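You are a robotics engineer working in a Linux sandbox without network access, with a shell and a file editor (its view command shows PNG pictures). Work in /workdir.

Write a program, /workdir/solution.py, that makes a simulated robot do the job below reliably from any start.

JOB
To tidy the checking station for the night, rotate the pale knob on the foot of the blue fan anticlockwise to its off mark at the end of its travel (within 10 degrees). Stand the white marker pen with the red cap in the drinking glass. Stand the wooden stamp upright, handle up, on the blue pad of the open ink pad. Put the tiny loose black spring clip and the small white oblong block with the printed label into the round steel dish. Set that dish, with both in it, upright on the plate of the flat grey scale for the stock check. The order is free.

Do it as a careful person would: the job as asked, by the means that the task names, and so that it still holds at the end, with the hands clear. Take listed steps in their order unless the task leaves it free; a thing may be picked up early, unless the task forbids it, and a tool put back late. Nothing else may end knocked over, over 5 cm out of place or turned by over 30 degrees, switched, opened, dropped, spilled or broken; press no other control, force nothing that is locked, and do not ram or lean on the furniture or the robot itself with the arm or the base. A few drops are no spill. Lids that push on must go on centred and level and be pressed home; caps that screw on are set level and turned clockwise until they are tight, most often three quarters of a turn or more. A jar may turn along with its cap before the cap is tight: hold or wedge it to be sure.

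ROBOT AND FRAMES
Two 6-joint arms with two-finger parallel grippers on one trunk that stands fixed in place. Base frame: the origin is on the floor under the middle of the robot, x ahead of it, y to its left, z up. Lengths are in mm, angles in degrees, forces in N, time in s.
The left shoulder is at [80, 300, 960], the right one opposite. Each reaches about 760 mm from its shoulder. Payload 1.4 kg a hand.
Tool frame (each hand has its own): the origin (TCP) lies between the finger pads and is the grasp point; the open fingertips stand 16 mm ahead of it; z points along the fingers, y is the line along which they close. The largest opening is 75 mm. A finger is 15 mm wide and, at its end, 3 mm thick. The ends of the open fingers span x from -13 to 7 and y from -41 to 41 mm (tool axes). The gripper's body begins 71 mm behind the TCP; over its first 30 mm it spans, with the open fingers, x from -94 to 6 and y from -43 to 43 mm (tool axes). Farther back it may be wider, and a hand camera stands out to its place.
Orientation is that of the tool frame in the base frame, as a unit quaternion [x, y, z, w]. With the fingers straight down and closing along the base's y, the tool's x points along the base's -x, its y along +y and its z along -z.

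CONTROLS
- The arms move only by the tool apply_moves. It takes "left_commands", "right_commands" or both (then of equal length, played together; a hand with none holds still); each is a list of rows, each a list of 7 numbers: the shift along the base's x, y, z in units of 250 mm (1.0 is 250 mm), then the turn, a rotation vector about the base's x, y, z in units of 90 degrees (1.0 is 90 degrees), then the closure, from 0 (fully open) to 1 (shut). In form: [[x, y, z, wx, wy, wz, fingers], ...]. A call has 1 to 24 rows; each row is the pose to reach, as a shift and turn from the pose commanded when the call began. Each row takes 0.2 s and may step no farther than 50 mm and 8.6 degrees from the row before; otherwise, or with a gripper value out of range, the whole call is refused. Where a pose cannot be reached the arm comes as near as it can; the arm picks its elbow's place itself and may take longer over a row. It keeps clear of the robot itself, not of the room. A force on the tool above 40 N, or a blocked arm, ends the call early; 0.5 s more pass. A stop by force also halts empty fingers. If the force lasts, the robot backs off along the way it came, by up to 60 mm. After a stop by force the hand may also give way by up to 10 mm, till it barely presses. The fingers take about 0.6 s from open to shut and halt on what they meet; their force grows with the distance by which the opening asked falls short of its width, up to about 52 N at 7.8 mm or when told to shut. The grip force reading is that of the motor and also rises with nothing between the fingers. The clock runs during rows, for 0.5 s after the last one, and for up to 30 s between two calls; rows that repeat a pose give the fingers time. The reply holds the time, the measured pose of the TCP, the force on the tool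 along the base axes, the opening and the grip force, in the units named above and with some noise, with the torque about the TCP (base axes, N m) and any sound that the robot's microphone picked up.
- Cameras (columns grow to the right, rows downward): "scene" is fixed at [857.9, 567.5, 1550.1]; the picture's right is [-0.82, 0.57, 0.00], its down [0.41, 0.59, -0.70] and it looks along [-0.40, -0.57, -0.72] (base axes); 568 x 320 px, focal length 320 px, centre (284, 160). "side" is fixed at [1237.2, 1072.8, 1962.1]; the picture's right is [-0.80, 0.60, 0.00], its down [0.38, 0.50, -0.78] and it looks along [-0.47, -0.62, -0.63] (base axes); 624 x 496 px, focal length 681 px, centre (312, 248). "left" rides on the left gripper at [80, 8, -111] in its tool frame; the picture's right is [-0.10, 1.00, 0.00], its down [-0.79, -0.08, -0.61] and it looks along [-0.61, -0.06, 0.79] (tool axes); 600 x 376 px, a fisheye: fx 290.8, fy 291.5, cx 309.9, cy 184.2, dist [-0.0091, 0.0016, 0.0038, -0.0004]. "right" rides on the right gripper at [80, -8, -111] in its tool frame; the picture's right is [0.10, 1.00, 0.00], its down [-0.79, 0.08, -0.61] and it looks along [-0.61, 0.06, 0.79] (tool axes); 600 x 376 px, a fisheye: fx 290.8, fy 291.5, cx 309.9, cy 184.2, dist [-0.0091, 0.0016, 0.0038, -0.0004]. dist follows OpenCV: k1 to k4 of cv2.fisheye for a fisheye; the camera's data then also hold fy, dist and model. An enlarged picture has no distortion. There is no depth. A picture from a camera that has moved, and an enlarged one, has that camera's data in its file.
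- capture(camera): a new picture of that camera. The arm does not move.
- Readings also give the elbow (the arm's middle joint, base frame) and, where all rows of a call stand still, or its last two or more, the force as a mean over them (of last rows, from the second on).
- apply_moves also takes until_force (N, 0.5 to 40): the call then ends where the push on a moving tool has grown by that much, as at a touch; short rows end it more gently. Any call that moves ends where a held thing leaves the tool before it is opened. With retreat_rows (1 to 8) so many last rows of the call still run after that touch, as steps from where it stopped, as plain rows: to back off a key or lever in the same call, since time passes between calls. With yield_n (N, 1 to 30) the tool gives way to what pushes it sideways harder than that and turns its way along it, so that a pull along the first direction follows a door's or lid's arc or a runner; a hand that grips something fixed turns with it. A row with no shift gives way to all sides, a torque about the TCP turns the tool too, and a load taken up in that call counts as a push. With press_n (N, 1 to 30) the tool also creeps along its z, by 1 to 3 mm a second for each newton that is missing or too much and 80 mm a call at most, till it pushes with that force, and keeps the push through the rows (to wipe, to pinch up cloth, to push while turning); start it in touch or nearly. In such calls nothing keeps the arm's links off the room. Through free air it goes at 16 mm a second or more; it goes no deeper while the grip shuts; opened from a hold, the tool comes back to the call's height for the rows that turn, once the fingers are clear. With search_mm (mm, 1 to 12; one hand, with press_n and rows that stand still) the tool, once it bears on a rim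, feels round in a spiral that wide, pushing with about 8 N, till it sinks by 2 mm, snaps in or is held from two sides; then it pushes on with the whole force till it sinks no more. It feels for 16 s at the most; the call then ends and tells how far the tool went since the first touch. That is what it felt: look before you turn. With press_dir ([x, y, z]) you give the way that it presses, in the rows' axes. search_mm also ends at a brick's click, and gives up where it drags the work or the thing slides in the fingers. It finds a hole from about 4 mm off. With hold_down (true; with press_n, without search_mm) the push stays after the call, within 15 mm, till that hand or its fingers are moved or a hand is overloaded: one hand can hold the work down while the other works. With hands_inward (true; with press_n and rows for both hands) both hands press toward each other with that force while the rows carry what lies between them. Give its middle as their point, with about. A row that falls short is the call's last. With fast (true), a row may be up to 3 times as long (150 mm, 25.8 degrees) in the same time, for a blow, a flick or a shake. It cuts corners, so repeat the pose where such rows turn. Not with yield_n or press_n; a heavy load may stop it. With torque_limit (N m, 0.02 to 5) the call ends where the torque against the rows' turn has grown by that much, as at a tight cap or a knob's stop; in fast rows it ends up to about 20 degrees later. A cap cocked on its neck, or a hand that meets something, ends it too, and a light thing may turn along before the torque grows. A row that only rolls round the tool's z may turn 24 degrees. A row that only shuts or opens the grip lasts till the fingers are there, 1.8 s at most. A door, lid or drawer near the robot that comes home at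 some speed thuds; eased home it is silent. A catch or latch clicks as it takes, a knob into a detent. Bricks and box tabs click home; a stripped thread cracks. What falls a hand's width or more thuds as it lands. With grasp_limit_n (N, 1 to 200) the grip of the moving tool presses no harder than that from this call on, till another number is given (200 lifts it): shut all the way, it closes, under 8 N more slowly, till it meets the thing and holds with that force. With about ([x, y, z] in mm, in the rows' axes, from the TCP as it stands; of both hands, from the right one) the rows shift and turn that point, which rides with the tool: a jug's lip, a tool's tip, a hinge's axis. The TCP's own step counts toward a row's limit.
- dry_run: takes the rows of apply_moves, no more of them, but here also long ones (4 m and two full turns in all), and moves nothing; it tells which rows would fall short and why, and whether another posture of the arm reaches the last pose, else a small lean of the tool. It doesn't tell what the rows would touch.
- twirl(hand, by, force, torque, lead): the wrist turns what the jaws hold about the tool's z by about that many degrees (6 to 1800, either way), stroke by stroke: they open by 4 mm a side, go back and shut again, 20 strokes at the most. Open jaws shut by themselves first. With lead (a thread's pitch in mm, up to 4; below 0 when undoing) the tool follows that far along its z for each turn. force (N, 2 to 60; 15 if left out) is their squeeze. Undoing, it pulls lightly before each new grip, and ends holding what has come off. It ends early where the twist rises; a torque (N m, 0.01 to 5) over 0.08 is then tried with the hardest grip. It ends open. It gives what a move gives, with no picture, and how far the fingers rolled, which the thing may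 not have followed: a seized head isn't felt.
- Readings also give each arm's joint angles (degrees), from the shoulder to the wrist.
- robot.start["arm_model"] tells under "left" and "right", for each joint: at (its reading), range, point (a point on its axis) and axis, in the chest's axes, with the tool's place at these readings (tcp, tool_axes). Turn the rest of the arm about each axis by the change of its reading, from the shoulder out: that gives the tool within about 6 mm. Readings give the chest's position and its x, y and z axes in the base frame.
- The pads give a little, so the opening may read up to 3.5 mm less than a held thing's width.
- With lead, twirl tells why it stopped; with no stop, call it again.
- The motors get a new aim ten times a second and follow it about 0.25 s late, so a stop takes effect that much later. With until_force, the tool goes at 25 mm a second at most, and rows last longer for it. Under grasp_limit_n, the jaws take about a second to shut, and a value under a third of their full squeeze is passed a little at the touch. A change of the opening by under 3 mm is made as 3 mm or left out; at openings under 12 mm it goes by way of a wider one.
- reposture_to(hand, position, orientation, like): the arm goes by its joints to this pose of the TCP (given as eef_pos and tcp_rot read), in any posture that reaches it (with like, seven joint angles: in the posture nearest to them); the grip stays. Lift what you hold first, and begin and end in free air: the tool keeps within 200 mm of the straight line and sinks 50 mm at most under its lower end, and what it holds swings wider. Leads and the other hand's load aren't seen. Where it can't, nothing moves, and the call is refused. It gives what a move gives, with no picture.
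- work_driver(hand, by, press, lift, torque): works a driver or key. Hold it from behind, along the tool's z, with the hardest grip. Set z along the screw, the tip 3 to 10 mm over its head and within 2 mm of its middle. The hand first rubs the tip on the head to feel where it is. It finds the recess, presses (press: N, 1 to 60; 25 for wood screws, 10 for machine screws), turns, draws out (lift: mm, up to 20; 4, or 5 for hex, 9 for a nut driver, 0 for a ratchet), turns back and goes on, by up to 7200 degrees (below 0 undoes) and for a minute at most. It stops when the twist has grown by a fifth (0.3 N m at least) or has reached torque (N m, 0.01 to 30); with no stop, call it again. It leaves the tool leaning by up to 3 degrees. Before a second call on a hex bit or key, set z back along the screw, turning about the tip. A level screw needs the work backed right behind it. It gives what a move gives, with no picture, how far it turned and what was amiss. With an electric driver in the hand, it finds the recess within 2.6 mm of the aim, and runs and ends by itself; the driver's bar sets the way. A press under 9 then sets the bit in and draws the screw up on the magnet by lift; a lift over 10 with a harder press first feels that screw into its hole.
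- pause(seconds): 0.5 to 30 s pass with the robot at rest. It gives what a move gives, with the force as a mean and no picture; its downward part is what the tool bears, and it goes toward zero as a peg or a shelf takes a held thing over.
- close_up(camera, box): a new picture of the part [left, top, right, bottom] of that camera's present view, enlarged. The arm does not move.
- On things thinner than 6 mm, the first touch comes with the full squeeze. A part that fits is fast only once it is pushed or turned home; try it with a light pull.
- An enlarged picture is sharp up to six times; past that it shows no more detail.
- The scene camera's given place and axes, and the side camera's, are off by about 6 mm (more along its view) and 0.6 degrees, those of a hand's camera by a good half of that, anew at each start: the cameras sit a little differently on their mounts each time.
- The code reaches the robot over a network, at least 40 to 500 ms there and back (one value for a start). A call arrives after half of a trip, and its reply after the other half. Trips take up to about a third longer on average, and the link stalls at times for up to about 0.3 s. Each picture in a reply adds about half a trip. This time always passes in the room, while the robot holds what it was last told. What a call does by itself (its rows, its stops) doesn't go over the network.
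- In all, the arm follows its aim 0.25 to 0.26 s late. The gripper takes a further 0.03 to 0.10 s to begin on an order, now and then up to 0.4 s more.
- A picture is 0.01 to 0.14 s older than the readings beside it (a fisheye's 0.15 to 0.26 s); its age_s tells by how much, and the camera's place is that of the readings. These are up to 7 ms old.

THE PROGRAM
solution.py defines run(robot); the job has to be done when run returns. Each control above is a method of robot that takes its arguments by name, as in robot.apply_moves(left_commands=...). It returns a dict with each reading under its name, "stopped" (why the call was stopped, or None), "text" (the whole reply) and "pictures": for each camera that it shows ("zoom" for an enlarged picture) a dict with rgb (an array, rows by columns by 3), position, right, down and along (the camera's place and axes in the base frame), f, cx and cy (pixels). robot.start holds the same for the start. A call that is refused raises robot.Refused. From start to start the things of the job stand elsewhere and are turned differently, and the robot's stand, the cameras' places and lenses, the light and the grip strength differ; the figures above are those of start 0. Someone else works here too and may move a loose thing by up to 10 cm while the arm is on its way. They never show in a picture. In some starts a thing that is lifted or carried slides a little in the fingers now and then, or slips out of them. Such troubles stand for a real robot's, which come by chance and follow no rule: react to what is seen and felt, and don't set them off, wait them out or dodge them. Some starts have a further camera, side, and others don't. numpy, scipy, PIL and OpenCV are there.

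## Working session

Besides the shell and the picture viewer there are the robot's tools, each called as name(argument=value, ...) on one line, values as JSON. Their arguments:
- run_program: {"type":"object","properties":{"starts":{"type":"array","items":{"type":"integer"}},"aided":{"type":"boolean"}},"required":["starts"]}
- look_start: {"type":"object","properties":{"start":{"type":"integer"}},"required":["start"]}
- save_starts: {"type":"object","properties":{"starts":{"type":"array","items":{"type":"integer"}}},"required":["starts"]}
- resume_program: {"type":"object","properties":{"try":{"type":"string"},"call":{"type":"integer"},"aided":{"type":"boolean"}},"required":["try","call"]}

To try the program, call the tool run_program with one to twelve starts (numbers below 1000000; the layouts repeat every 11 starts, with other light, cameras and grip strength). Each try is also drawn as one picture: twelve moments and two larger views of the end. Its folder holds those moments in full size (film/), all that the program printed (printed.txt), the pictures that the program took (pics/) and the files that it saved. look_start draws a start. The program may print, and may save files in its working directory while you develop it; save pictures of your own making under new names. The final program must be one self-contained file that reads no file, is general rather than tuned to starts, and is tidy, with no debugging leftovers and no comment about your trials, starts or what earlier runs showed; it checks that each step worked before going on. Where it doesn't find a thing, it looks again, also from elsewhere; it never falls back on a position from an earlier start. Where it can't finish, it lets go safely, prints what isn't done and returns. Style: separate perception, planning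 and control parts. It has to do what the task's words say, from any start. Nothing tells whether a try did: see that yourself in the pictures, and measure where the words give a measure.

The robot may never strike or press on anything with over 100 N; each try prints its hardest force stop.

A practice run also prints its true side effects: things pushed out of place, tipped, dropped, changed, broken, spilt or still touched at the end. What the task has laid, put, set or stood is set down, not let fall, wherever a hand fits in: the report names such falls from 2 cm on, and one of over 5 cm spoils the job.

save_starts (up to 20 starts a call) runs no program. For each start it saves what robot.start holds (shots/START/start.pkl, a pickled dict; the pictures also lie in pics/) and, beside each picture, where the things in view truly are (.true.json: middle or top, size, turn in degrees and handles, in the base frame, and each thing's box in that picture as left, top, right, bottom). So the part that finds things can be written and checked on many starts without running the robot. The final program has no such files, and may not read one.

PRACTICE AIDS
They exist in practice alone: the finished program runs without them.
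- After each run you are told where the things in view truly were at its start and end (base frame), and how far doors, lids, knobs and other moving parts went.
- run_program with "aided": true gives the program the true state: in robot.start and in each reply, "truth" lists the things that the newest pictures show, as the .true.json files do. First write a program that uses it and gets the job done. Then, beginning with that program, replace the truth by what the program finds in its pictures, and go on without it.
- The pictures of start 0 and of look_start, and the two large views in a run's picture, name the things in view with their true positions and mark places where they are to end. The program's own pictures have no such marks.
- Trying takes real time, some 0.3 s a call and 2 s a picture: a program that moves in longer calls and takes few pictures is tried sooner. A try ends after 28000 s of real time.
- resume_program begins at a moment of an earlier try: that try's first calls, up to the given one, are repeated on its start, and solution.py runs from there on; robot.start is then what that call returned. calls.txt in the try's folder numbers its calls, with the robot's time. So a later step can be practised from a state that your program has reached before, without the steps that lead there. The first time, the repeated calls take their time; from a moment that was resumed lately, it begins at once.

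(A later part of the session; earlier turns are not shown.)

```bash
cd /workdir; cat src/c_things.py
```

```text
# ======================================================================================================
# Perception: the things, and how they are found
# ======================================================================================================

class Box:
    """A box with rounded upright edges."""

    def __init__(self, low, high, rounding=1.0, colour=None):
        self.middle, self.half = np.add(high, low) / 2, np.subtract(high, low) / 2
        self.rounding, self.colour = rounding, colour
        core = self.half - (rounding, rounding, 0)
        self.vertices = (self.middle + box_corners(-core, core)[:, None] + circle(rounding, 0, 12)).reshape(-1, 3)

    def distance(self, points):
        over = np.abs(points - self.middle) - self.half + (self.rounding, self.rounding, 0)
        sideways = np.hypot(*np.moveaxis(np.maximum(over[..., :2], 0), -1, 0)) + np.minimum(over[..., :2].max(-1), 0)
        sideways, upward = sideways - self.rounding, over[..., 2]
        return np.hypot(np.maximum(sideways, 0), np.maximum(upward, 0)) + np.minimum(np.maximum(sideways, upward), 0)


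class Lathe:
    """A convex profile of (radius, height) points, spun about the z axis of a pose; filled to the axis unless hollow."""

    def __init__(self, profile, colour=None, pose=np.eye(4), hollow=False):
        profile = np.array(profile, float)
        self.colour, self.to_local = colour, inverse(pose)
        self.vertices = apply(pose, np.vstack([circle(radius, height, 32) for radius, height in profile]))
        section = profile if hollow else np.vstack([profile, profile * (-1, 1)])
        angles = np.arange(16) * np.pi / 8
        self.normals = np.vstack([ConvexHull(section).equations[:, :2], np.c_[np.cos(angles), np.sin(angles)]])
        self.normals = self.normals[hollow | (self.normals[:, 0] > -1e-6)]
        self.limits = np.max(section @ self.normals.T, 0)

    def distance(self, points):
        local = apply(self.to_local, points)
        flat = np.stack([np.hypot(local[..., 0], local[..., 1]), local[..., 2]], -1)
        return np.max(flat @ self.normals.T - self.limits, -1)


@dataclass(eq=False)
class Kind:
    """What a thing looks like, with its origin under its middle when it rests as usual."""

    name: str
    parts: list
    period: float = 2 * np.pi
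    rim: tuple = None
    tumbled: tuple = ()
    proof: float = 0.5

    def __post_init__(self):
        self.vertices = np.vstack([part.vertices for part in self.parts])
        self.vertices = self.vertices[ConvexHull(self.vertices).vertices]
        self.shown = [part for part in self.parts if part.colour]
        points = circle(*self.rim[:2]) if self.rim else np.vstack([part.vertices for part in self.shown])
        self.corners = box_corners(points.min(0), points.max(0))
        self.middle = self.corners.mean(0)
        self.radius = np.linalg.norm(points - self.middle, axis=-1).max()
        self.box = box_corners(self.vertices.min(0), self.vertices.max(0))

    @cached_property
    def skin(self):
        """Points spread over the outside."""
        edges = self.vertices[ConvexHull(self.vertices).simplices[:, :2]]
        points = np.vstack([self.vertices, *np.linspace(edges[:, 0], edges[:, 1], 12)])
        cells = np.round((points - self.middle) / max(self.radius / 6, 4))
        return points[np.unique(cells, axis=0, return_index=True)[1]]

    def rest(self, tumble=np.eye(4)):
        """The thing's pose over the origin, when it has been turned over in some way."""
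        return moved(tumble, -apply(tumble, self.middle[None])[0] * (1, 1, 0) - apply(tumble, self.vertices)[:, 2].min() * Z)


@dataclass(eq=False)
class Thing:
    kind: Kind
    pose: np.ndarray
    quality: float = 1.0
    views: list = field(default_factory=list)
    exposure: float = 0.0

    @property
    def place(self):
        return self.pose[:3, 3]

    @property
    def middle(self):
        return apply(self.pose, self.kind.middle[None])[0]

    @property
    def tilt(self):
        return np.arccos(np.clip(self.pose[2, 2], -1, 1))

    def distance(self, points):
        local = apply(inverse(self.pose), points)
        return np.min([part.distance(local) for part in self.kind.parts], 0)


ALONG_X = turn(Y, np.pi / 2)
PEN_AXIS = shift(9 * Z) @ ALONG_X
FAN_AXIS = shift([32, 0, 265]) @ ALONG_X
KNOB_SEAT = shift(65 * X)
DIAL, KNOB_TOP, RIDGE = 36.0, 50.0, np.array([15.5, 4.5, 61.3])
PAN_CENTRE, PAD_CENTRE = np.array([18.0, 0, 18]), np.array([0, 0, 14.0])
DISH_FLOOR, GLASS_FLOOR, STAMP_BALL = 13.5, 10.0, 63.0

BLOCK = Kind("block", [Box((-37, -18, 1), (37, 18, 21), 3, "grey"), Box((-36.5, -17.5, 0), (36.5, 17.5, 21)),
                       Box((-36.5, -17.5, 21), (36.5, 17.5, 22), 3, "pale")], np.pi, tumbled=(turn(X, np.pi / 2),))
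CLIP = Kind("clip", [Box((-15, -2.3, 0.4), (4, 1.2, 13.6), 0.3, "black"), Box((3, -1.8, 0.4), (14, 1.6, 13.6), 0.3, "black"),
                     Box((13, -1, 1), (19.5, 1.7, 13), 0.8, "black"),
                     *(Lathe([(3.3, low), (3.3, low + 1.8)], "black", shift([-15, 2.8, 0])) for low in (0, 12.2))],
            tumbled=(turn(X, np.pi), turn(X, 1.62), turn(X, -1.44)), proof=0.6)
PEN = Kind("pen", [Lathe([(8.4, -67.5), (8.4, -59)], "red", PEN_AXIS), Lathe([(8.4, -59), (8.4, 20)], "pale", PEN_AXIS),
                   Lathe([(9.2, 23), (9.2, 64), (7, 67.5)], "red", PEN_AXIS)])
STAMP = Kind("stamp", [Box((-31, -15, 5), (31, 15, 19), 3, "orange"), Box((-30, -15, 0), (30, 15, 5)),
                       Lathe([(8.5, 19), (7.5, 36)], "orange"),
                       Lathe([(7.5, 36), (13.5, 52), (15.5, 62), (14.5, 69), (10.5, 75), (4, 78)], "orange")],
             np.pi, tumbled=(turn(X, np.pi / 2), turn(Y, 106 * DEG)))
DISH = Kind("dish", [Lathe([(60, 0), (66, DISH_FLOOR)]), Lathe([(64, 8), (66, 8), (75, 42), (72, 42)], hollow=True)],
            0, rim=(74, 42, "glint"), proof=0.55)
GLASS = Kind("glass", [Lathe([(34, 0), (35, GLASS_FLOOR)]), Lathe([(31, 0), (34, 0), (40, 92), (37, 92)], hollow=True)],
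             0, rim=(38.8, 92, "dark line"), proof=0.4)
PAD = Kind("ink pad", [Box((-31.5, -50.5, 13.5), (31.5, 50.5, 14), 1, "blue"), Box((-36, -55, 0), (36, 55, 15)),
                       Box((38, -54, 0), (108, 54, 6), 1, "grey")])
SCALE = Kind("scale", [Box((-110, -85, 13), (110, 85, 18), 15, "pale"), Box((-108, -83, 0), (108, 83, 13), 15),
                       Box((-99, -30, 18), (-75, 30, 18.2), 1, "green"), Box((-97, -66, 18), (-75, -44, 21), 10)])
FAN = Kind("fan", [Lathe([(104, 3), (104, 12), (85, 20), (28, 36)], "blue"), Lathe([(34.5, 10), (34.5, 36)], "blue", KNOB_SEAT),
                   Lathe([(24, 36), (17, 120)], "blue"), Lathe([(16, 36), (14, KNOB_TOP)], "pale", KNOB_SEAT),
                   Lathe([(20, 120), (20, 230)]), Lathe([(55, -142), (55, -40)], None, FAN_AXIS),
                   Box((-220, -70, 0), (-95, 70, 15)),
                   Lathe([(60, -55), (110, -40), (136, -6), (136, 6), (122, 28), (90, 47), (35, 58)], None, FAN_AXIS)])
KNOB = Kind("knob", [Lathe([(15.8, 36), (14, KNOB_TOP)], "grey"),
                     Box((-RIDGE[0], -RIDGE[1], KNOB_TOP), RIDGE, 2, "grey")], np.pi)
COUNTER = Kind("counter", [Box((-29, -35, 2), (29, 35, 44), 6, "green"), Box((-32, -48, 0), (32, 48, 2)),
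                           Lathe([(12, 55), (12, 61)], "pale", shift([2, 11, 0])),
                           Lathe([(7.5, 54), (7.5, 59)], "red", shift([2, -21, 0])), Box((-12, -30, 44), (16, 25, 56), 12)],
               proof=0.4)

HOMES = {DISH: SCALE, BLOCK: DISH, CLIP: DISH, STAMP: PAD, PEN: GLASS}
FLOORS = {SCALE: PAN_CENTRE[2], PAD: PAD_CENTRE[2], DISH: DISH_FLOOR}


def level_under(points, things):
    """The height of what a thing would rest on, if it were let down at some points."""
    level = np.full(points.shape[:-1], BENCH)
    for thing in things:
        if thing.kind in FLOORS:
            floor = thing.place[2] + FLOORS[thing.kind]
            level = np.where(thing.distance(points * (1, 1, 0) + (floor - 2) * Z) < 0, np.maximum(level, floor), level)
    return level


def ramp(values, low, high):
    return np.clip((values - low) / (high - low), 0, 1)


def likeness(tints, colour):
    """From 0 to 1: how well tints (log brightness, red over green, green over blue) match a colour."""
    light, red, yellow = np.moveaxis(tints, -1, 0)
    warmth, green = red + yellow, yellow - red
    neutral = ramp(warmth, 0.28, 0.13) * ramp(warmth, -0.5, -0.25)
    return {"pale": lambda: neutral * ramp(light, 0.1, 0.35),
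            "grey": lambda: neutral,
            "green": lambda: neutral * ramp(green, 0.05, 0.12),
            "black": lambda: ramp(light + 2 * warmth, 0.25, -0.1) * ramp(light, 0.15, -0.1) * ramp(warmth, -0.5, -0.25),
            "red": lambda: ramp(green, -0.25, -0.5) * ramp(red, 0.3, 0.5),
            "blue": lambda: ramp(warmth, -0.25, -0.55),
            "orange": lambda: ramp(warmth + green + light / 4, 0.52, 0.72) * ramp(green, -0.1, 0),
            "wood": lambda: ramp(warmth, 0.12, 0.25) * ramp(green, 0.12, 0.06) * ramp(light, -0.9, -0.6)}[colour]()


def outline(kind, pose, eye, spacing):
    """Points on the edges that a thing shows to an eye, their outward normals and the colours inside of them."""
    if kind.rim:
        count = int(2 * np.pi * kind.rim[0] / spacing)
        points = apply(pose, circle(*kind.rim[:2], count))
        return points, unit(np.cross(np.roll(points, -1, 0) - np.roll(points, 1, 0), points - eye)), np.full(count, kind.rim[2])
    ahead = apply(pose, kind.middle[None])[0] - eye
    axes = np.linalg.svd(ahead[None])[2][1:]

    def flat(points):
        return (points - eye) @ axes.T * (ahead @ ahead) / np.maximum((points - eye) @ ahead, 1.0)[:, None]

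    parts = [apply(pose, part.vertices) for part in kind.shown]
    hulls = [ConvexHull(flat(vertices)) for vertices in parts]
    edges = []
    for part, vertices, hull in zip(kind.shown, parts, hulls):
        loop = vertices[np.r_[hull.vertices, hull.vertices[0]]]
        marks = np.r_[0, np.cumsum(np.linalg.norm(np.diff(flat(loop), axis=0), axis=-1))]
        along = np.linspace(0, marks[-1], int(marks[-1] / spacing) + 4, endpoint=False) + 0.01
        index = np.searchsorted(marks, along) - 1
        steps = loop[index + 1] - loop[index]
        points = loop[index] + steps * ((along - marks[index]) / np.diff(marks)[index])[:, None]
        normals = unit(np.cross(steps, points - eye))
        normals *= np.sign(np.sum(normals * (points - vertices.mean(0)), -1, keepdims=True))
        keep = np.ones(len(points), bool)
        for other, cover in zip(kind.shown, hulls):
            if other is not part and (other.colour == part.colour or other.vertices[:, 2].mean() > part.vertices[:, 2].mean() + 1):
                keep &= np.max(flat(points + 1.5 * normals) @ cover.equations[:, :2].T + cover.equations[:, 2], -1) > 0
        edges.append((points[keep], normals[keep], np.full(keep.sum(), part.colour)))
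    return [np.concatenate(column) for column in zip(*edges)]


def edge_evidence(view, points, normals, colours, reach):
    """For each edge point and each offset along its normal: how much the picture shows that edge there."""
    pixel = np.linalg.norm(points.mean(0) - view.place) / view.focal[0]
    step = max(reach / 16, 0.6 * pixel, 0.2)
    width = max(int(round((1.6 + pixel) / step)), 2)
    offsets = step * np.arange(-int(reach / step) - 1 - width, int(reach / step) + 2 + width)
    pixels = view.project(points[:, None] + offsets[:, None] * normals[:, None])
    tints, clear = view.tints(pixels, step / pixel), sample(view.clear, pixels) > 0.99
    windows = np.lib.stride_tricks.sliding_window_view
    light = windows(tints[..., 0], 2 * width + 1, 1)
    if colours[0] == "dark line":
        evidence = ramp(np.minimum(light[..., 0], light[..., -1]) - light[..., width - 1:width + 2].mean(-1), 0.03, 0.25)
    elif colours[0] == "glint":
        change = np.linalg.norm(np.diff(tints * (1, 1.5, 1.5), axis=1), axis=-1)
        evidence = np.tanh(np.maximum(windows(change, 2 * width, 1) @ np.hanning(2 * width + 2)[1:-1] - 0.08, 0) / 0.35)
    else:
        match = np.zeros(clear.shape)
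        for colour in set(colours):
            match[colours == colour] = likeness(tints[colours == colour], colour)
        by_colour = 0.65 * (1 - match[:, -width:].mean(1, keepdims=True))
        match, tints = windows(match, 2 * width + 1, 1), windows(tints, 2 * width + 1, 1)
        inside, outside = match[..., :width].mean(-1), match[..., -width:].mean(-1)
        contrast = np.linalg.norm(tints[..., :width].mean(-1) - tints[..., -width:].mean(-1), axis=-1)
        evidence = by_colour * np.maximum(inside - outside, 0) + (1 - by_colour) * inside * np.tanh(contrast / 0.3)
    seen = windows(clear, 2 * width + 1, 1).all(-1)
    return offsets[width:-width], evidence * seen, seen[:, seen.shape[1] // 2], pixel


def sightlines(thing, view, others, reach):
    """A thing's edge points that a view can see, with the evidence along their normals."""
    points, normals, colours = outline(thing.kind, thing.pose, view.place, np.clip(thing.kind.radius / 9, 2, 7))
    offsets, evidence, seen, pixel = edge_evidence(view, points, normals, colours, reach)
    for other in others:
        if passes_near(view.place, thing, other):
            way = points[:, None] + np.linspace(0.03, 0.9, 30)[:, None] * (view.place - points)[:, None]
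            seen &= other.distance(way).min(-1) > 0
    return points[seen], normals[seen], offsets, evidence[seen], seen.mean(), pixel


def passes_near(eye, thing, other):
    way = np.linspace(thing.middle, eye, 12)
    return other.kind is not GLASS and other.distance(way).min() < thing.kind.radius + 20


LEVEL = np.diag([25, 25, 0, 0, 0, 0.5])
FREE = np.diag([25, 25, 25, 0.4, 0.4, 0.5])
UPRIGHT = np.diag([12, 12, 3, 0.25, 0.25, 0.25])


def fit(thing, views, others=(), reaches=(10, 5, 2.5), freedom=LEVEL):
    """The thing, moved to where its edges lie on those in the views, and rated by how much of them shows.

    The rows of freedom are the shifts and turns (about its middle) by which it is likely to be off.
    """
    thing = Thing(thing.kind, thing.pose, 0.0, list(views))
    views = [view for view in views if view.shows(apply(thing.pose, thing.kind.corners))]
    used = np.zeros(len(freedom))
    for reach in reaches if views else ():
        equations = [edge_equations(thing, view, others, reach) for view in views]
        slopes, misses, weights = (np.concatenate(column) for column in zip(*equations))
        slopes, step = slopes @ freedom.T, np.zeros(len(freedom))
        for tolerance in np.geomspace(reach, max(reach / 6, 0.6), 5):
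            weighted = slopes.T * weights / (1 + ((misses - slopes @ step) / tolerance) ** 2) ** 2
            step = np.linalg.solve(weighted @ slopes + np.eye(len(step)), weighted @ misses - used)
        used += step
        thing.pose = moved(pivoted(thing.pose, thing.middle, step @ freedom[:, 3:]), step @ freedom[:, :3])
    shown = 0.0
    for view in views:
< truncated lines 272-281 >
...and how surely."""
    points, normals, offsets, evidence, share, pixel = sightlines(thing, view, others, reach)
    favoured = evidence * (1 - 0.4 * (offsets / offsets[-1]) ** 2)
    peak = evidence ** 3 * (np.abs(offsets - offsets[favoured.argmax(1), None]) < 1.0 + pixel)
    weights = favoured.max(1) ** 2 / (0.5 + pixel ** 2) * 16 * share / max(len(points), 1)
    return np.c_[normals, np.cross(points - thing.middle, normals)], peak @ offsets / (peak.sum(1) + 1e-9), weights


def best_fit(kind, poses, views, others=(), reach=10, freedom=LEVEL):
    """The best of the fits that start from many guesses."""
    rough = sorted((fit(Thing(kind, pose), views, others, (reach,), freedom) for pose in poses), key=rating)
    return max((fit(thing, views, others, (0.7 * reach, 0.4 * reach, 2), freedom) for thing in rough[-4:]), key=rating)


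def rating(thing):
    return thing.quality


class Plans:
    """Views laid over each other as seen from above, to search a part of the bench in."""

    def __init__(self, views, low, high):
        self.views, self.grid = views, Grid(np.array(low, float), np.array(high, float), 2.0)
        self.layers = {}

    def layer(self, colour, height):
        """How much the views agree on a colour at each place of some height."""
        key = colour, int(round(height / 4))
        if key not in self.layers:
            stations = {}
            for view in self.views:
                pixels, coarseness = view.plan_pixels(self.grid, height)
                weight = cv2.erode(sample(view.clear, pixels), square(3)) * (coarseness < 6) / (1 + coarseness ** 2 / 4)
                if view.place[2] > height + 25 and weight.any():
                    match = self.likeness(view.tints(pixels, 1.5 / np.median(coarseness[weight > 0])), colour)
                    known = stations.get(view.station, 0 * weight[None])
                    stations[view.station] = np.where(weight > known[0], [weight, weight * np.log(match + 0.15)], known)
            weights, total = np.sum([*stations.values(), np.zeros((2, *self.grid.shape), np.float32)], 0)
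            layer = (np.exp(total / (weights + 1e-6)) - 0.15) * weights / (weights + 0.05)
            self.layers[key] = self.small_spots(layer) if colour == "black" else layer
        return self.layers[key]

    def small_spots(self, layer):
        """A layer without its long patches, such as leads, edges and shadows."""
        _, labels, boxes, _ = cv2.connectedComponentsWithStats((layer > 0.22).astype(np.uint8))
        long = np.hypot(boxes[:, 2], boxes[:, 3]) * self.grid.cell > 75
        long[0] = False
        return layer * (1 - cv2.dilate(long[labels].astype(np.uint8), square(5)))

    @staticmethod
    def likeness(tints, colour):
        light = np.ascontiguousarray(tints[..., 0])
        if colour == "dark line":
            return ramp(cv2.morphologyEx(light, cv2.MORPH_BLACKHAT, square(5)), 0.05, 0.3)
        if colour == "glint":
            return ramp(cv2.morphologyEx(light, cv2.MORPH_GRADIENT, square(2)), 0.08, 0.45)
        return likeness(tints, colour)

    def patterns(self, kind, pose):
        """For each coloured part: its colour, its height and a kernel that answers to its plan."""
        half = int((kind.radius + np.linalg.norm(kind.middle[:2]) + 16) / self.grid.cell)
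        places = self.grid.cell * np.mgrid[-half:half + 1, -half:half + 1].transpose(1, 2, 0)
        if kind.rim:
            off = np.abs(np.linalg.norm(places, axis=-1) - kind.rim[0])
            yield kind.rim[2], kind.rim[1], (off < 1.6) / np.sum(off < 1.6) - (np.abs(off - 7) < 3) / np.sum(np.abs(off - 7) < 3)
        for part in kind.shown:
            vertices = apply(pose, part.vertices)
            if np.ptp(vertices[:, 2]) < 60:
                walls = ConvexHull(vertices[:, :2]).equations
                off = np.max(places @ walls[:, :2].T + walls[:, 2], -1)
                inside, around = off < 0, (off > 3) & (off < 12)
                yield part.colour, vertices[:, 2].mean(), inside / inside.sum() - around / around.sum()

    def guesses(self, kind, rest, level, others, count):
        """The likeliest poses of a thing that rests in some way on a level."""
        period = kind.period if rest[2, 2] > 0.99 else 2 * np.pi
        yaws = np.arange(0, max(period, 0.01), np.clip(7 / kind.radius, 0.1, 0.26))
        poses = turn(Z, yaws) @ rest
        scores = np.array([np.mean([cv2.filter2D(self.layer(colour, level + height), -1, kernel.astype(np.float32))
                                    for colour, height, kernel in self.patterns(kind, pose)], 0) for pose in poses])
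        if level == BENCH:
            span = int(2 * (kind.radius + 30) / self.grid.cell)
            scores *= ramp(cv2.blur(self.layer("wood", BENCH), (span, span)), 0.03, 0.15)
        cells = np.argwhere(scores.max(0) > 0.06)
        feet = np.insert(self.grid.places(cells), 2, level + 5, 1)
        wrong = np.abs(level_under(feet, others) - level) > 2
        for other in others:
            wrong |= other.distance(feet) < 4
        scores[(slice(None), *cells[wrong].T)] = 0
        for _ in range(count):
            index, row, column = np.unravel_index(scores.argmax(), scores.shape)
            if scores[index, row, column] > 0.06:
                yield Thing(kind, moved(poses[index], np.r_[self.grid.places((row, column)), level]), scores[index, row, column])
            alike = np.abs(wrap(yaws - yaws[index], max(period, 0.01))) < 0.6
            scores[alike, max(row - 6, 0):row + 7, max(column - 6, 0):column + 7] = 0

    def find(self, kind, others, level=BENCH, tumbled=False):
        """Matches for a kind of thing on some level, where no other thing is."""
        found = []
        for rest in [kind.rest(tumble) for tumble in kind.tumbled] if tumbled else [np.eye(4)]:
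            for guess in self.guesses(kind, rest, level, others, 12):
                if len(found) < 3 or max(thing.quality for thing in found) < 0.72:
                    found.append(fit(guess, best_views(guess, self.views), others, (8, 5, 3, 2)))
        return found


def best_views(thing, views, count=5):
    """The views that show a thing largest, one from each station."""
    corners = apply(thing.pose, thing.kind.corners)
    size = {view: view.shows(corners) ** 2 * view.focal[0] / np.linalg.norm(thing.middle - view.place) for view in views}
    best = {view.station: view for view in sorted(size, key=size.get) if size[view] > 0}
    return sorted(best.values(), key=size.get, reverse=True)[:count]


class Clutter:
    """Places amid the bench where no view shows its wood and no known thing stands: something low lies there."""

    TOP = BENCH + 45

    def __init__(self, views, things):
        self.grid = Grid(np.array([200.0, -700.0]), np.array([920.0, 760.0]), 4.0)
        wood, seen = np.zeros((2, *self.grid.shape), np.float32)
        for view in views:
            pixels, coarseness = view.plan_pixels(self.grid, BENCH)
            shown = (sample(view.clear, pixels) > 0.99) & (coarseness < 8)
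            wood += shown * likeness(view.tints(pixels, 2), "wood")
            seen += shown
        free = (wood > 0.5) & (wood > 0.15 * seen)
        bench = np.zeros(self.grid.shape, np.uint8)
        fill_hull(bench, np.argwhere(cv2.erode(free.astype(np.uint8), square(9)))[:, ::-1], 1)
        cells = np.argwhere(bench & ~free & (seen > 0))
        for thing in things:
            cells = cells[thing.distance(np.insert(self.grid.places(cells), 2, BENCH + 12, 1)) > 30]
        covered = np.zeros(self.grid.shape, np.uint8)
        covered[tuple(cells.T)] = 1
        covered = cv2.morphologyEx(covered, cv2.MORPH_OPEN, square(7))
        self.away = np.minimum(cv2.distanceTransform(1 - covered, cv2.DIST_L2, 5) * self.grid.cell, 200)

    def distance(self, points):
        columns, rows = np.moveaxis(np.clip(self.grid.pixels(points).round(), 0, np.array(self.grid.shape[::-1]) - 1), -1, 0)
        away, above = self.away[rows.astype(int), columns.astype(int)], points[..., 2] - self.TOP
        return np.where(away > 0, np.hypot(away, np.maximum(above, 0)), above)


class Workplace:
    """Keeps track of the things on the bench."""

    KINDS = (FAN, SCALE, DISH, PAD, COUNTER, GLASS, BLOCK, PEN, STAMP, CLIP)
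    LOW, HIGH = np.array([270, -560]), np.array([840, 600])

    def __init__(self):
        self.things = {}
        self.missing = set(self.KINDS)
        self.clutter = None

    def others(self, kind):
        return [thing for thing in self.things.values() if thing.kind is not kind]

    def survey(self, views):
        """Looks all over the bench for the missing things."""
        plans = Plans(views, self.LOW, self.HIGH)
        for kind in self.KINDS:
            if kind in self.missing:
                self.search(kind, plans)

    def search_near(self, kind, views, reach=170):
        spot = self.things[kind].middle[:2]
        low = np.clip(spot - reach, self.LOW, self.HIGH - reach)
        return self.search(kind, Plans(views, low, np.minimum(low + 2 * reach, self.HIGH)))

    def search(self, kind, plans):
        """Looks for a thing on the bench, on other things and in its home, standing as usual or fallen over."""
        others = self.others(kind)
        floors = [thing.place[2] + FLOORS[thing.kind] for thing in others if thing.kind in FLOORS and kind in HOMES]
        found = []
        for tumbled, level in itertools.product((False, True), (BENCH, *floors)):
            if all(thing.quality < 0.72 for thing in found):
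                found += plans.find(kind, others, level, tumbled)
        if kind in (PEN, BLOCK) and HOMES[kind] in self.things and all(thing.quality < 0.72 for thing in found):
            found.append(self.fit_at_home(kind, plans.views))
        return bool(found) and self.accept(max(found, key=rating))

    def fit_at_home(self, kind, views):
        """The best match for the pen as it may lean in the glass, or for the block as it may lie in the dish."""
        foot = self.things[HOMES[kind]].place
        if kind is PEN:
            ends, leans, ways = combinations((-1, 1), degrees(12, 30, 18), degrees(0, 330, 30))
            feet = foot + (GLASS_FLOOR + 4) * Z - 36 * np.tan(leans)[:, None] * heading(ways)
            poses, freedom = shift(feet) @ turn(Z, ways) @ turn(Y, leans) @ pen_on_end(ends), UPRIGHT
        else:
            spots = foot + np.vstack([DISH_FLOOR * Z, circle(20, DISH_FLOOR, 6)])
            poses, freedom = (shift(spots)[:, None] @ turn(Z, degrees(0, 160, 20))).reshape(-1, 4, 4), LEVEL
        return best_fit(kind, poses, best_views(Thing(kind, poses[0]), views, 3), self.others(kind), 12, freedom)

    def match(self, kind, views):
        """A thing as new views show it about where it was."""
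        if kind is PEN and self.is_placed(PEN):
            return self.fit_at_home(PEN, views)
        known, others = self.things[kind], self.others(kind)
        views = best_views(known, views)
        flips = pivoted(known.pose, known.middle, np.pi * known.pose[:3, :3].T) if kind is CLIP else ()
        thing = best_fit(kind, [known.pose, *flips], views, others)
        if kind in HOMES and len(views) > 1 and thing.quality < 0.7:
            tilted = fit(thing, views, others, (10, 7, 4, 2), FREE)
            if tilted.quality > thing.quality + 0.12:
                return tilted
        return thing

    def accept(self, thing):
        """Takes a match as the thing's new pose, if it is good enough."""
        if thing.quality > thing.kind.proof:
            self.things[thing.kind] = thing
            self.missing.discard(thing.kind)
        return thing.quality > thing.kind.proof

    def is_placed(self, kind):
        """Whether a thing, as last seen, is where it belongs."""
        thing = self.things[kind]
        pose = inverse(self.things[HOMES[kind]].pose) @ thing.pose
        points, middle = apply(pose, kind.vertices), apply(pose, kind.middle[None])[0]
        lowest = points[points[:, 2].argmin()]
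        if kind is PEN:
            return np.hypot(*lowest[:2]) < 42 and abs(pose[2, 0]) > 0.7
        if kind is STAMP:
            return thing.tilt < 10 * DEG and np.all(np.abs(middle[:2]) < (12, 18)) and lowest[2] > 7
        if kind is DISH:
            return thing.tilt < 6 * DEG and np.all(np.abs(middle - PAN_CENTRE)[:2] < 18) and lowest[2] > 9
        return np.hypot(*middle[:2]) < 62 and middle[2] < 42


def pen_on_end(upper_end):
    """The pen's pose when it stands at the origin with its cap up (1) or down (-1)."""
    return shift(67.5 * Z) @ turn(Y, -upper_end * np.pi / 2) @ shift(-9 * Z)


def read_knob(fan, views):
    """The knob, and how far its ridge stands clockwise of the off mark."""
    seat = Thing(KNOB, fan.pose @ KNOB_SEAT)
    views = best_views(seat, views)
    knob = best_fit(KNOB, seat.pose @ turn(Z, degrees(0, 160, 20)), views, (), 7)
    if knob.quality < KNOB.proof:
        raise Trouble("the fan's knob cannot be made out")
    off = find_off_mark(knob.place, yaw_of(fan.pose) + np.pi, views)
    return knob, wrap(off - yaw_of(knob.pose) - 70 * DEG, np.pi) + 70 * DEG


def find_off_mark(axis, expected, views):
    """The direction of the figure 0 on the dial. The figures 1 and 2 follow it clockwise, 60 degrees apart."""
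    ways = expected + degrees(-150, 30, 1)
    ring = axis + DIAL * Z + np.arange(23.5, 30)[:, None, None] * heading(ways)
    ink = np.zeros(len(ways))
    for view in views:
        pixels = view.project(ring)
        red = sample(view.rgb, pixels)[..., 0] * (sample(view.clear, pixels) > 0.99)
        ink += cv2.morphologyEx(red, cv2.MORPH_TOPHAT, np.ones((1, 15), np.uint8)).mean(0)
    ink = np.convolve(ink, np.hanning(21), "same")
    comb = ink[20:41] + ink[80:101] + ink[140:161]
    return ways[140 + comb.argmax()] if 0 < comb.argmax() < 20 else expected


def fit_load(load, tool, views):
    """A held thing, in the tool's frame, where views show it. It may have slid, swung or sagged between the pads."""
    expected, pads, (x, y, z) = tool @ load.pose, apply(tool, PAD_SPOT[None])[0], tool[:3, :3].T
    turns = np.array([0.09 * x, 0.12 * y, 0.07 * z])
    freedom = np.block([[np.array([2.5 * x, y, 2.5 * z]), np.zeros((3, 3))],
                        [np.cross(turns, apply(expected, load.kind.middle[None]) - pads), turns]])
    views = best_views(Thing(load.kind, expected), views)
    seen = fit(Thing(load.kind, expected), views, (), (5, 3, 2), freedom)
    if seen.quality < 0.8:
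        most = 12 if load.kind is DISH else 72
        slides, swings, sags = combinations((0, 8), degrees(-most, most, 12), degrees(-7, 7, 7))
        poses = moved(expected, slides[:, None] * unit(y[2] * y - Z))
        poses = pivoted(poses, pads, swings[:, None] * y + sags[:, None] * x)
        other = best_fit(load.kind, poses, views, (), 7, freedom)
        seen = other if other.quality > max(seen.quality + 0.08, 0.6) else seen
    return Thing(load.kind, inverse(tool) @ seen.pose, seen.quality, views)
```

```bash
cd /workdir; cat src/d_planning.py
```

```text
# ======================================================================================================
# Planning
# ======================================================================================================

def strain(value, least, enough):
    """A cost that is 0 from enough on, 1 at the least that will do, and endless below that."""
    return np.where(value < least, np.inf, np.clip((enough - value) / (enough - least), 0, 1) ** 2)


def bearing(hand, points):
    """The direction in which points lie from an arm's base."""
    return np.arctan2(*np.moveaxis(points - hand.chain.points[0], -1, 0)[1::-1])


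class Obstacles:
    """Tells how near an arm comes to the things on the bench."""

    FAR = 105.0

    def __init__(self, things, clutter):
        self.things, self.clutter = list(things), clutter

    def without(self, kind):
        return Obstacles([thing for thing in self.things if thing.kind is not kind], self.clutter)

    def distance(self, points):
        nearest = np.minimum(self.clutter.distance(points), self.FAR)
        for thing in self.things:
            box = apply(thing.pose, thing.kind.box)
            close = np.all((points > box.min(0) - self.FAR) & (points < box.max(0) + self.FAR), -1)
            nearest[close] = np.minimum(nearest[close], thing.distance(points[close]))
        return nearest

    def gaps(self, hand, joints, opening, load=None, floor=None):
        """The gap left by an arm's body, and that left by its fingers and their load, which may come down on a floor."""
        centres, radii = hand.body.bulk(joints)
        body = np.min(np.minimum(self.distance(centres), centres[..., 2] - BENCH) - radii, -1)
        points = np.vstack([finger_points(opening), apply(load.pose, load.kind.skin) if load else np.empty((0, 3))])
        points = apply(hand.chain.forward(joints), points)
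        if floor is not None:
            points[..., 2] = np.maximum(points[..., 2], floor + 12)
        return body, np.minimum(self.distance(points), points[..., 2] - BENCH).min(-1)

    def cost(self, hand, poses, opening, load=None, floor=None):
        """How awkward each straight way is; poses holds a row of tool poses for each way."""
        joints, room = hand.solve(poses)
        cost = 2 * strain(room.min(-1), 0.5 * DEG, 12 * DEG)
        fine = np.isfinite(cost)
        if fine.any():
            body, fingers = self.gaps(hand, joints[fine], opening, load, floor)
            cost[fine] += 4 * strain(body.min(-1), 4, 25) + 4 * strain(fingers.min(-1), 1.5, 10)
        return cost


def ways_in(poses, approaches):
    """For each tool pose, a few poses on the straight way to it from an offset."""
    return moved(poses[:, None], np.array([0, 0.25, 0.55, 1])[:, None] * approaches[:, None])


def lowest_finger(poses, opening):
    return apply(poses, finger_points(opening, -20))[..., 2].min(-1)


# ---- Looking ------------------------------------------------------------------------------------------

def plan_look(hand, thing, obstacles, taken=()):
    """A tool pose from which the hand's camera sees a thing from near and above, and not as from the places taken."""
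    target, size = thing.middle, min(thing.kind.radius, 110)
    yaws, pitches, rolls, aims, ranges = combinations(
        bearing(hand, target) + degrees(-60, 60, 20), degrees(-20, 70, 10), degrees(-90, 90, 30), degrees(20, 28, 8),
        90 + (60 + 1.5 * size) * np.array([1, 1.25, 1.6]))
    poses = tool_axes(yaws, pitches, rolls)
    rays = np.einsum("nab,nb->na", poses[:, :3, :3], np.c_[-np.sin(aims), 0 * aims, np.cos(aims)])
    eyes = target - ranges[:, None] * rays
    poses[:, :3, 3] = eyes - poses[:, :3, :3] @ hand.lens[:3, 3]
    joints, room = hand.solve(poses)
    cost = (3 * strain(room, 3 * DEG, 18 * DEG) + 4 * strain(-rays[:, 2], 0.3, 0.95) + ranges / 250 + 0.2 * np.abs(rolls)
            + 0.1 * np.abs(joints - hand.joints).sum(-1))
    for place in taken:
        cost += 2 * ramp(rays @ unit(target - place), 0.82, 1)
    best = np.argsort(cost)[:300]
    best = best[np.isfinite(cost[best])]
    if not len(best):
        return None
    sight = np.linspace(target + (size + 5) * -rays[best], eyes[best], 14, axis=1)
    cost = (cost[best] + 3 * strain(np.minimum(*obstacles.gaps(hand, joints[best], FULL_OPENING)), 18, 40)
            + 3 * ramp(obstacles.without(GLASS).without(thing.kind).distance(sight).min(-1), 12, 0))
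    return poses[best[cost.argmin()]] if cost.min() < np.inf else None


# ---- Picking up and setting down ----------------------------------------------------------------------

@dataclass
class Handling:
    """How a kind of thing is held. Pinches are rows of a point, a closing axis and a width, in its own frame.

    The margin is the room beside each open finger, and the sag is how far the thing's weight turns it in the pads.
    """

    pinches: list
    margin: float
    force: float
    tilts: np.ndarray
    weight: float
    keep_level: bool = False
    sag: float = 0.0


def rim_pinch(angle):
    outward = heading(angle)
    return np.r_[70.5 * outward + 31 * Z, unit(outward - 0.25 * Z), 3]


HANDLING = {
    BLOCK: Handling([np.r_[0, 0, 11, Y, 36], np.r_[0, 0, 11, Z, 22]], 11, 35, degrees(-24, 24, 4), 0.5),
    CLIP: Handling([np.r_[-1, -1, 7, Y, 4], np.r_[-3, -1, 7, Z, 12]], 11, 30, degrees(-24, 24, 4), 0),
    PEN: Handling([np.r_[end, 0, 9, 0, np.cos(a), np.sin(a), 17.5] for end in (-40, 40) for a in degrees(0, 170, 10)],
                  11, 35, np.zeros(1), 0.2),
    STAMP: Handling([np.r_[STAMP_BALL * Z - 2 * Z, heading(a), 31] for a in degrees(0, 170, 10)], 12, 35,
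                    degrees(-16, 16, 8), 0.4, True),
    DISH: Handling([rim_pinch(a) for a in degrees(0, 350, 10)], 12, 200, degrees(-5, 5, 5), 2.9, True, 6 * DEG)}
PAD_SPOT = np.array([-3.0, 0, 4])
RELEASE_PLAY = 16.0


@dataclass
class Grasp:
    """A way to take a thing from its origin. The load is the thing as it then sits in the tool's frame."""

    pose: np.ndarray
    approach: np.ndarray
    width: float
    opening: float
    origin: np.ndarray
    load: Thing
    cost: float


@dataclass
class Release:
    pose: np.ndarray
    approach: np.ndarray
    cost: float


def pinch_poses(thing, pinch, tilts, floor, opening):
    """Tool poses for a pinch, how the thing would sit in the shut fingers for each, and how poor that hold is."""
    point, axis, width = apply(thing.pose, pinch[None, :3])[0], thing.pose[:3, :3] @ pinch[3:6], pinch[6]
    down = unit(axis[2] * axis - Z)
    frame = np.eye(4)
    frame[:3, :3] = np.transpose([np.cross(axis, down), axis, down])
    flips, leans, tilts = combinations((0, np.pi), degrees(-60, 60, 5), tilts)
    square_on = frame @ turn(Z, flips) @ turn(Y, leans)
    poses = square_on @ turn(X, tilts)
    poses[:, :3, 3] = point - poses[:, :3, :3] @ PAD_SPOT
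    raised = np.maximum(floor + 1.5 - lowest_finger(poses, opening), 0)
    poses[:, 2, 3] += raised
    spots = apply(inverse(poses), point[None])[:, 0]
    bite = 16 - spots[:, 2] - width / 2 * np.abs(np.tan(tilts)) * (thing.kind is BLOCK)
    loads = inverse(poses) @ thing.pose
    if thing.kind is not STAMP:
        loads = shift(spots) @ turn(X, tilts) @ shift(-spots) @ loads
    loads = moved(loads, -spots * Y)
    tipping = unit(np.cross(Z, thing.middle - point)) @ poses[:, :3, :3]
    loads = pivoted(loads, spots, HANDLING[thing.kind].sag * tipping)
    edge = np.minimum(FINGER_EDGE - spots[:, 0], spots[:, 0] + 23 - spots[:, 2])
    cost = 2 * strain(bite, 1, 9) + 2 * strain(edge, 1.5, 7) + (tilts / (20 * DEG)) ** 2 + 0.3 * leans ** 2
    return poses, loads, cost + strain(-poses[:, 2, 2], 0.3, 0.8)


def plan_grasps(hand, thing, obstacles):
    """The ways for a hand to take a thing, the best first."""
    handling, grasps = HANDLING[thing.kind], []
    floor = apply(thing.pose, thing.kind.vertices)[:, 2].min()
    for pinch in handling.pinches:
        if abs(thing.pose[2, :3] @ pinch[3:6]) < 0.55:
            opening = pinch[6] + 2 * handling.margin
            poses, loads, own = pinch_poses(thing, pinch, handling.tilts, floor, opening)
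            fine = np.isfinite(own) & (hand.solve(poses)[1] > 0)
            for slant, extra in ((0.6, 0), (1.2, 0.1), (0, 0.2)) if fine.any() else ():
                approaches = 60 * unit((1 - slant) * Z - slant * poses[fine, :3, 2])
                costs = own[fine] + extra + obstacles.cost(hand, ways_in(poses[fine], approaches), opening, None, floor)
                for pose, approach, load, cost in zip(poses[fine], approaches, loads[fine], costs):
                    if cost < np.inf:
                        grasps.append(Grasp(pose, approach, pinch[6], opening, thing.pose, Thing(thing.kind, load), cost))
    return sorted(grasps, key=lambda grasp: grasp.cost)


def goals(grasp, home):
    """Poses in which a held thing would be rightly placed, a cost for each, and how high to come in from."""
    load, foot = grasp.load, home.place
    if load.kind is PEN:
        leans, ways, spins = combinations(degrees(0, 16, 8), degrees(0, 315, 45), degrees(0, 345, 15))
        gripped_end = np.sign(inverse(load.pose)[0, 3])
        feet = foot + (GLASS_FLOOR + 9 * np.sin(leans))[:, None] * Z - 55 * np.tan(leans)[:, None] * heading(ways)
        poses = shift(feet) @ turn(Z, ways) @ turn(Y, leans) @ turn(Z, spins - ways) @ pen_on_end(gripped_end)
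        wanted = (leans > 0) | (ways == 0)
        return poses[wanted], (2 * leans + 0.3 * (gripped_end < 0))[wanted], 100.0
    if load.kind is STAMP:
        halves, skews = combinations((-np.pi / 2, np.pi / 2), degrees(-30, 30, 5))
        return home.pose @ shift(PAD_CENTRE) @ turn(Z, halves + skews), (skews / (20 * DEG)) ** 2, 25.0
    if load.kind is DISH:
        poses = home.pose @ shift(PAN_CENTRE) @ turn(Z, degrees(0, 355, 5))
        return poses, np.zeros(len(poses)), 16.0
    small = load.kind is CLIP
    offsets = np.vstack([np.zeros(3), circle(30 if small else 20, 0, 8)])
    rest = max((load.kind.rest(tumble) for tumble in (np.eye(4), *load.kind.tumbled)),
               key=lambda pose: pose[2, :3] @ (grasp.pose @ load.pose)[2, :3])
    tips = degrees(-36, 36, 12) if small else degrees(-10, 10, 10)
    yaws, spots, nods, rolls = combinations(degrees(0, 340, 20), np.arange(len(offsets)), tips, degrees(-12, 12, 12))
    poses = turn(Z, yaws) @ turn(Y, nods) @ turn(X, rolls) @ rest
    sunk = apply(poses, load.kind.vertices)[..., 2].min(-1, keepdims=True)
    costs = (1 if small else 4) * np.hypot(nods, rolls) + 0.3 * (spots == 0)
    return moved(poses, foot + (DISH_FLOOR - sunk) * Z + offsets[spots]), costs, 50.0


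def plan_release(hand, grasp, home, obstacles, earlier=None):
    """The best way to set down what a grasp holds, near an earlier plan if need be; None if there is none."""
    load = grasp.load
    targets, own, height = goals(grasp, home)
    poses = targets @ inverse(load.pose)
    floor = apply(targets[0], load.kind.vertices)[:, 2].min()
    opening = grasp.width + RELEASE_PLAY
    own = own + strain(lowest_finger(poses, opening) - floor, -4, 1)
    if HANDLING[load.kind].keep_level:
        own += 0.2 * np.abs(hand.solve(poses)[0] - hand.solve(grasp.pose)[0])[:, 5] ** 2
    if earlier:
        own += np.minimum(pose_gap(poses, earlier.pose) / 50, 1.5)
    approaches = np.tile(height * Z, (len(poses), 1))
    obstacles = obstacles.without(load.kind)
    best = np.argsort(own + 2 * strain(hand.solve(poses)[1], 0.5 * DEG, 12 * DEG))[:500]
    best = best[np.argsort(own[best] + obstacles.cost(hand, poses[best, None], opening, load, floor))[:40]]
    costs = own[best] + obstacles.cost(hand, ways_in(poses[best], approaches[best]), opening, load, floor)
    index = best[costs.argmin()]
    return Release(poses[index], approaches[index], costs.min()) if costs.min() < np.inf else None


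def plan_transfer(hand, thing, home, obstacles):
    """The grasp that costs least together with its release, and that cost."""
    best, least, tried = None, np.inf, []
    for grasp in plan_grasps(hand, thing, obstacles):
        if grasp.cost >= least or len(tried) > 40:
            break
        if all(pose_gap(grasp.pose, other) > 21 for other in tried):
            tried.append(grasp.pose)
            release = plan_release(hand, grasp, home, obstacles)
            if release and grasp.cost + release.cost < least:
                best, least = grasp, grasp.cost + release.cost
    return best, least


# ---- The knob -----------------------------------------------------------------------------------------

@dataclass
class Stroke:
    """The flat end of the shut fingers, lying on its side, pushes the knob's ridge round by its near end.

    Angles are the way that this end points. The fan's cage leaves no room for the gripper to take hold of the knob.
    """

    axis: np.ndarray
    start: float
    end: float
    axes: np.ndarray

    TIP = np.array([-6.5, 0, 16])
    SPOT = np.array([10, -RIDGE[1], RIDGE[2] - 3])

    def pose(self, angle, gap=0.0):
        """The tool's pose when it touches the ridge at some angle, or stays behind it by a gap."""
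        tip = self.axis + turn(Z, angle)[:3, :3] @ (self.SPOT - gap * Y)
        return shift(tip - self.axes[..., :3, :3] @ self.TIP) @ self.axes

    def angle(self, pose):
        """The angle that the ridge must have come to, with the tool at a pose."""
        tip = apply(pose, self.TIP[None])[0] - self.axis
        angle = np.arctan2(tip[1], tip[0]) + np.arcsin(min(-self.SPOT[1] / np.hypot(*tip[:2]), 1))
        return self.end + wrap(angle - self.end)

    def push(self, angle):
        """The direction to push in: along the fingers at first, and square to the ridge once that is past them."""
        fingers = np.arctan2(self.axes[1, 2], self.axes[0, 2])
        return heading(fingers + max(wrap(angle + np.pi / 2 - fingers), 0)) - 0.15 * Z

    def drawn_back(self, pose, distance):
        return moved(pose, -distance * unit(self.axes[..., :3, 2] - 0.1 * Z))

    def standby(self):
        return self.drawn_back(self.pose(self.start), 35)


def plan_stroke(hand, knob, setting, obstacles):
    """The best way for a hand to push the knob anticlockwise by its setting, and its cost."""
    ahead = bearing(hand, knob.place)
    start = ahead - np.pi / 2 - setting / 2
    start += wrap(yaw_of(knob.pose) - start, np.pi)
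    yaws, pitches, rolls = combinations(ahead + degrees(-40, 40, 4), degrees(42, 78, 3), degrees(-100, -80, 10))
    ways = Stroke(knob.place, start, start + setting, tool_axes(yaws, pitches, rolls))
    poses = np.stack([ways.standby(), *(ways.pose(start + share * (setting + 12 * DEG)) for share in (0, 0.5, 1))], 1)
    costs = (obstacles.cost(hand, poses, 0.0, None, knob.place[2] + RIDGE[2]) + 2 * (rolls + np.pi / 2) ** 2
             + 8 * wrap(yaws - ways.end - 58 * DEG) ** 2 + (yaws - ahead) ** 2 + 3 * (pitches - 69 * DEG) ** 2)
    return Stroke(knob.place, start, ways.end, ways.axes[costs.argmin()]), costs.min()


# ---- Routes -------------------------------------------------------------------------------------------

def rest_pose(hand):
    """Where a hand waits, out of the way of the other hand and of the cameras."""
    outward = np.sign(hand.chain.points[0, 1])
    return shift([230, outward * 430, 1000]) @ tool_axes(outward * 35 * DEG, 20 * DEG)


def swing(hand, start, end, level):
    """Joint angles from one tool pose to another, and the room along them. A level swing keeps the tool's lean."""
    (first, last), rooms = hand.solve(np.array([start, end]))
    shares = np.linspace(0, 1, 4 + int(np.abs(last - first).max() / (3 * DEG)))
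    if not level:
        return first + shares[:, None] * (last - first), rooms[1:]
    base = hand.chain.points[0]
    about_base = shift(base) @ turn(Z, shares * (bearing(hand, end[:3, 3]) - bearing(hand, start[:3, 3]))) @ shift(-base)
    return hand.solve(about_base @ between(start, inverse(about_base[-1]) @ end, shares))


def detours(hand, start, end):
    """Rows of poses to pass through between two poses, from the lowest and shortest on."""
    def over(pose, height, drawn_in):
        return moved(pose, max(height - pose[2, 3], 0) * Z - drawn_in * heading(bearing(hand, pose[:3, 3])))

    yield []
    low = min(start[2, 3], end[2, 3])
    for rise, drawn_in in itertools.product((15, 30, 50, 75, 105, 140, 190), (0, 50, 120)):
        first, second = over(start, low + rise, drawn_in), over(end, low + rise, drawn_in)
        yield from ([first], [second], [first, second])
    for drawn_in in (0, 60, 130):
        yield [over(start, start[2, 3] + 40, drawn_in), rest_pose(hand), over(end, end[2, 3] + 40, drawn_in)]


def plan_route(hand, end, obstacles, opening, load=None):
    """Legs of joint angles that take the tool to a pose, well clear of everything."""
    start, level = hand.pose, bool(load) and HANDLING[load.kind].keep_level
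    ends = hand.solve(np.array([start, end]))[0]
    at_ends = np.minimum(*obstacles.gaps(hand, ends, opening, load))
    for wanted in (14 if load else 25, 7):
        for stops in detours(hand, start, end):
            poses = [start, *stops, end]
            legs, rooms = zip(*(swing(hand, a, b, level) for a, b in zip(poses, poses[1:]) if not np.allclose(a, b) or len(poses) == 2))
            if np.concatenate(rooms).min() > -1 * DEG:
                path = np.vstack(legs)
                travel = np.linalg.norm(hand.chain.forward(path)[:, None, :3, 3] - [start[:3, 3], end[:3, 3]], axis=-1)
                needed = np.minimum(wanted, np.min(at_ends - 2 + 0.08 * travel, -1))
                if np.all(np.minimum(*obstacles.gaps(hand, path, opening, load)) >= needed):
                    return legs
    raise Trouble(f"no free way for the {hand.side} arm")
```

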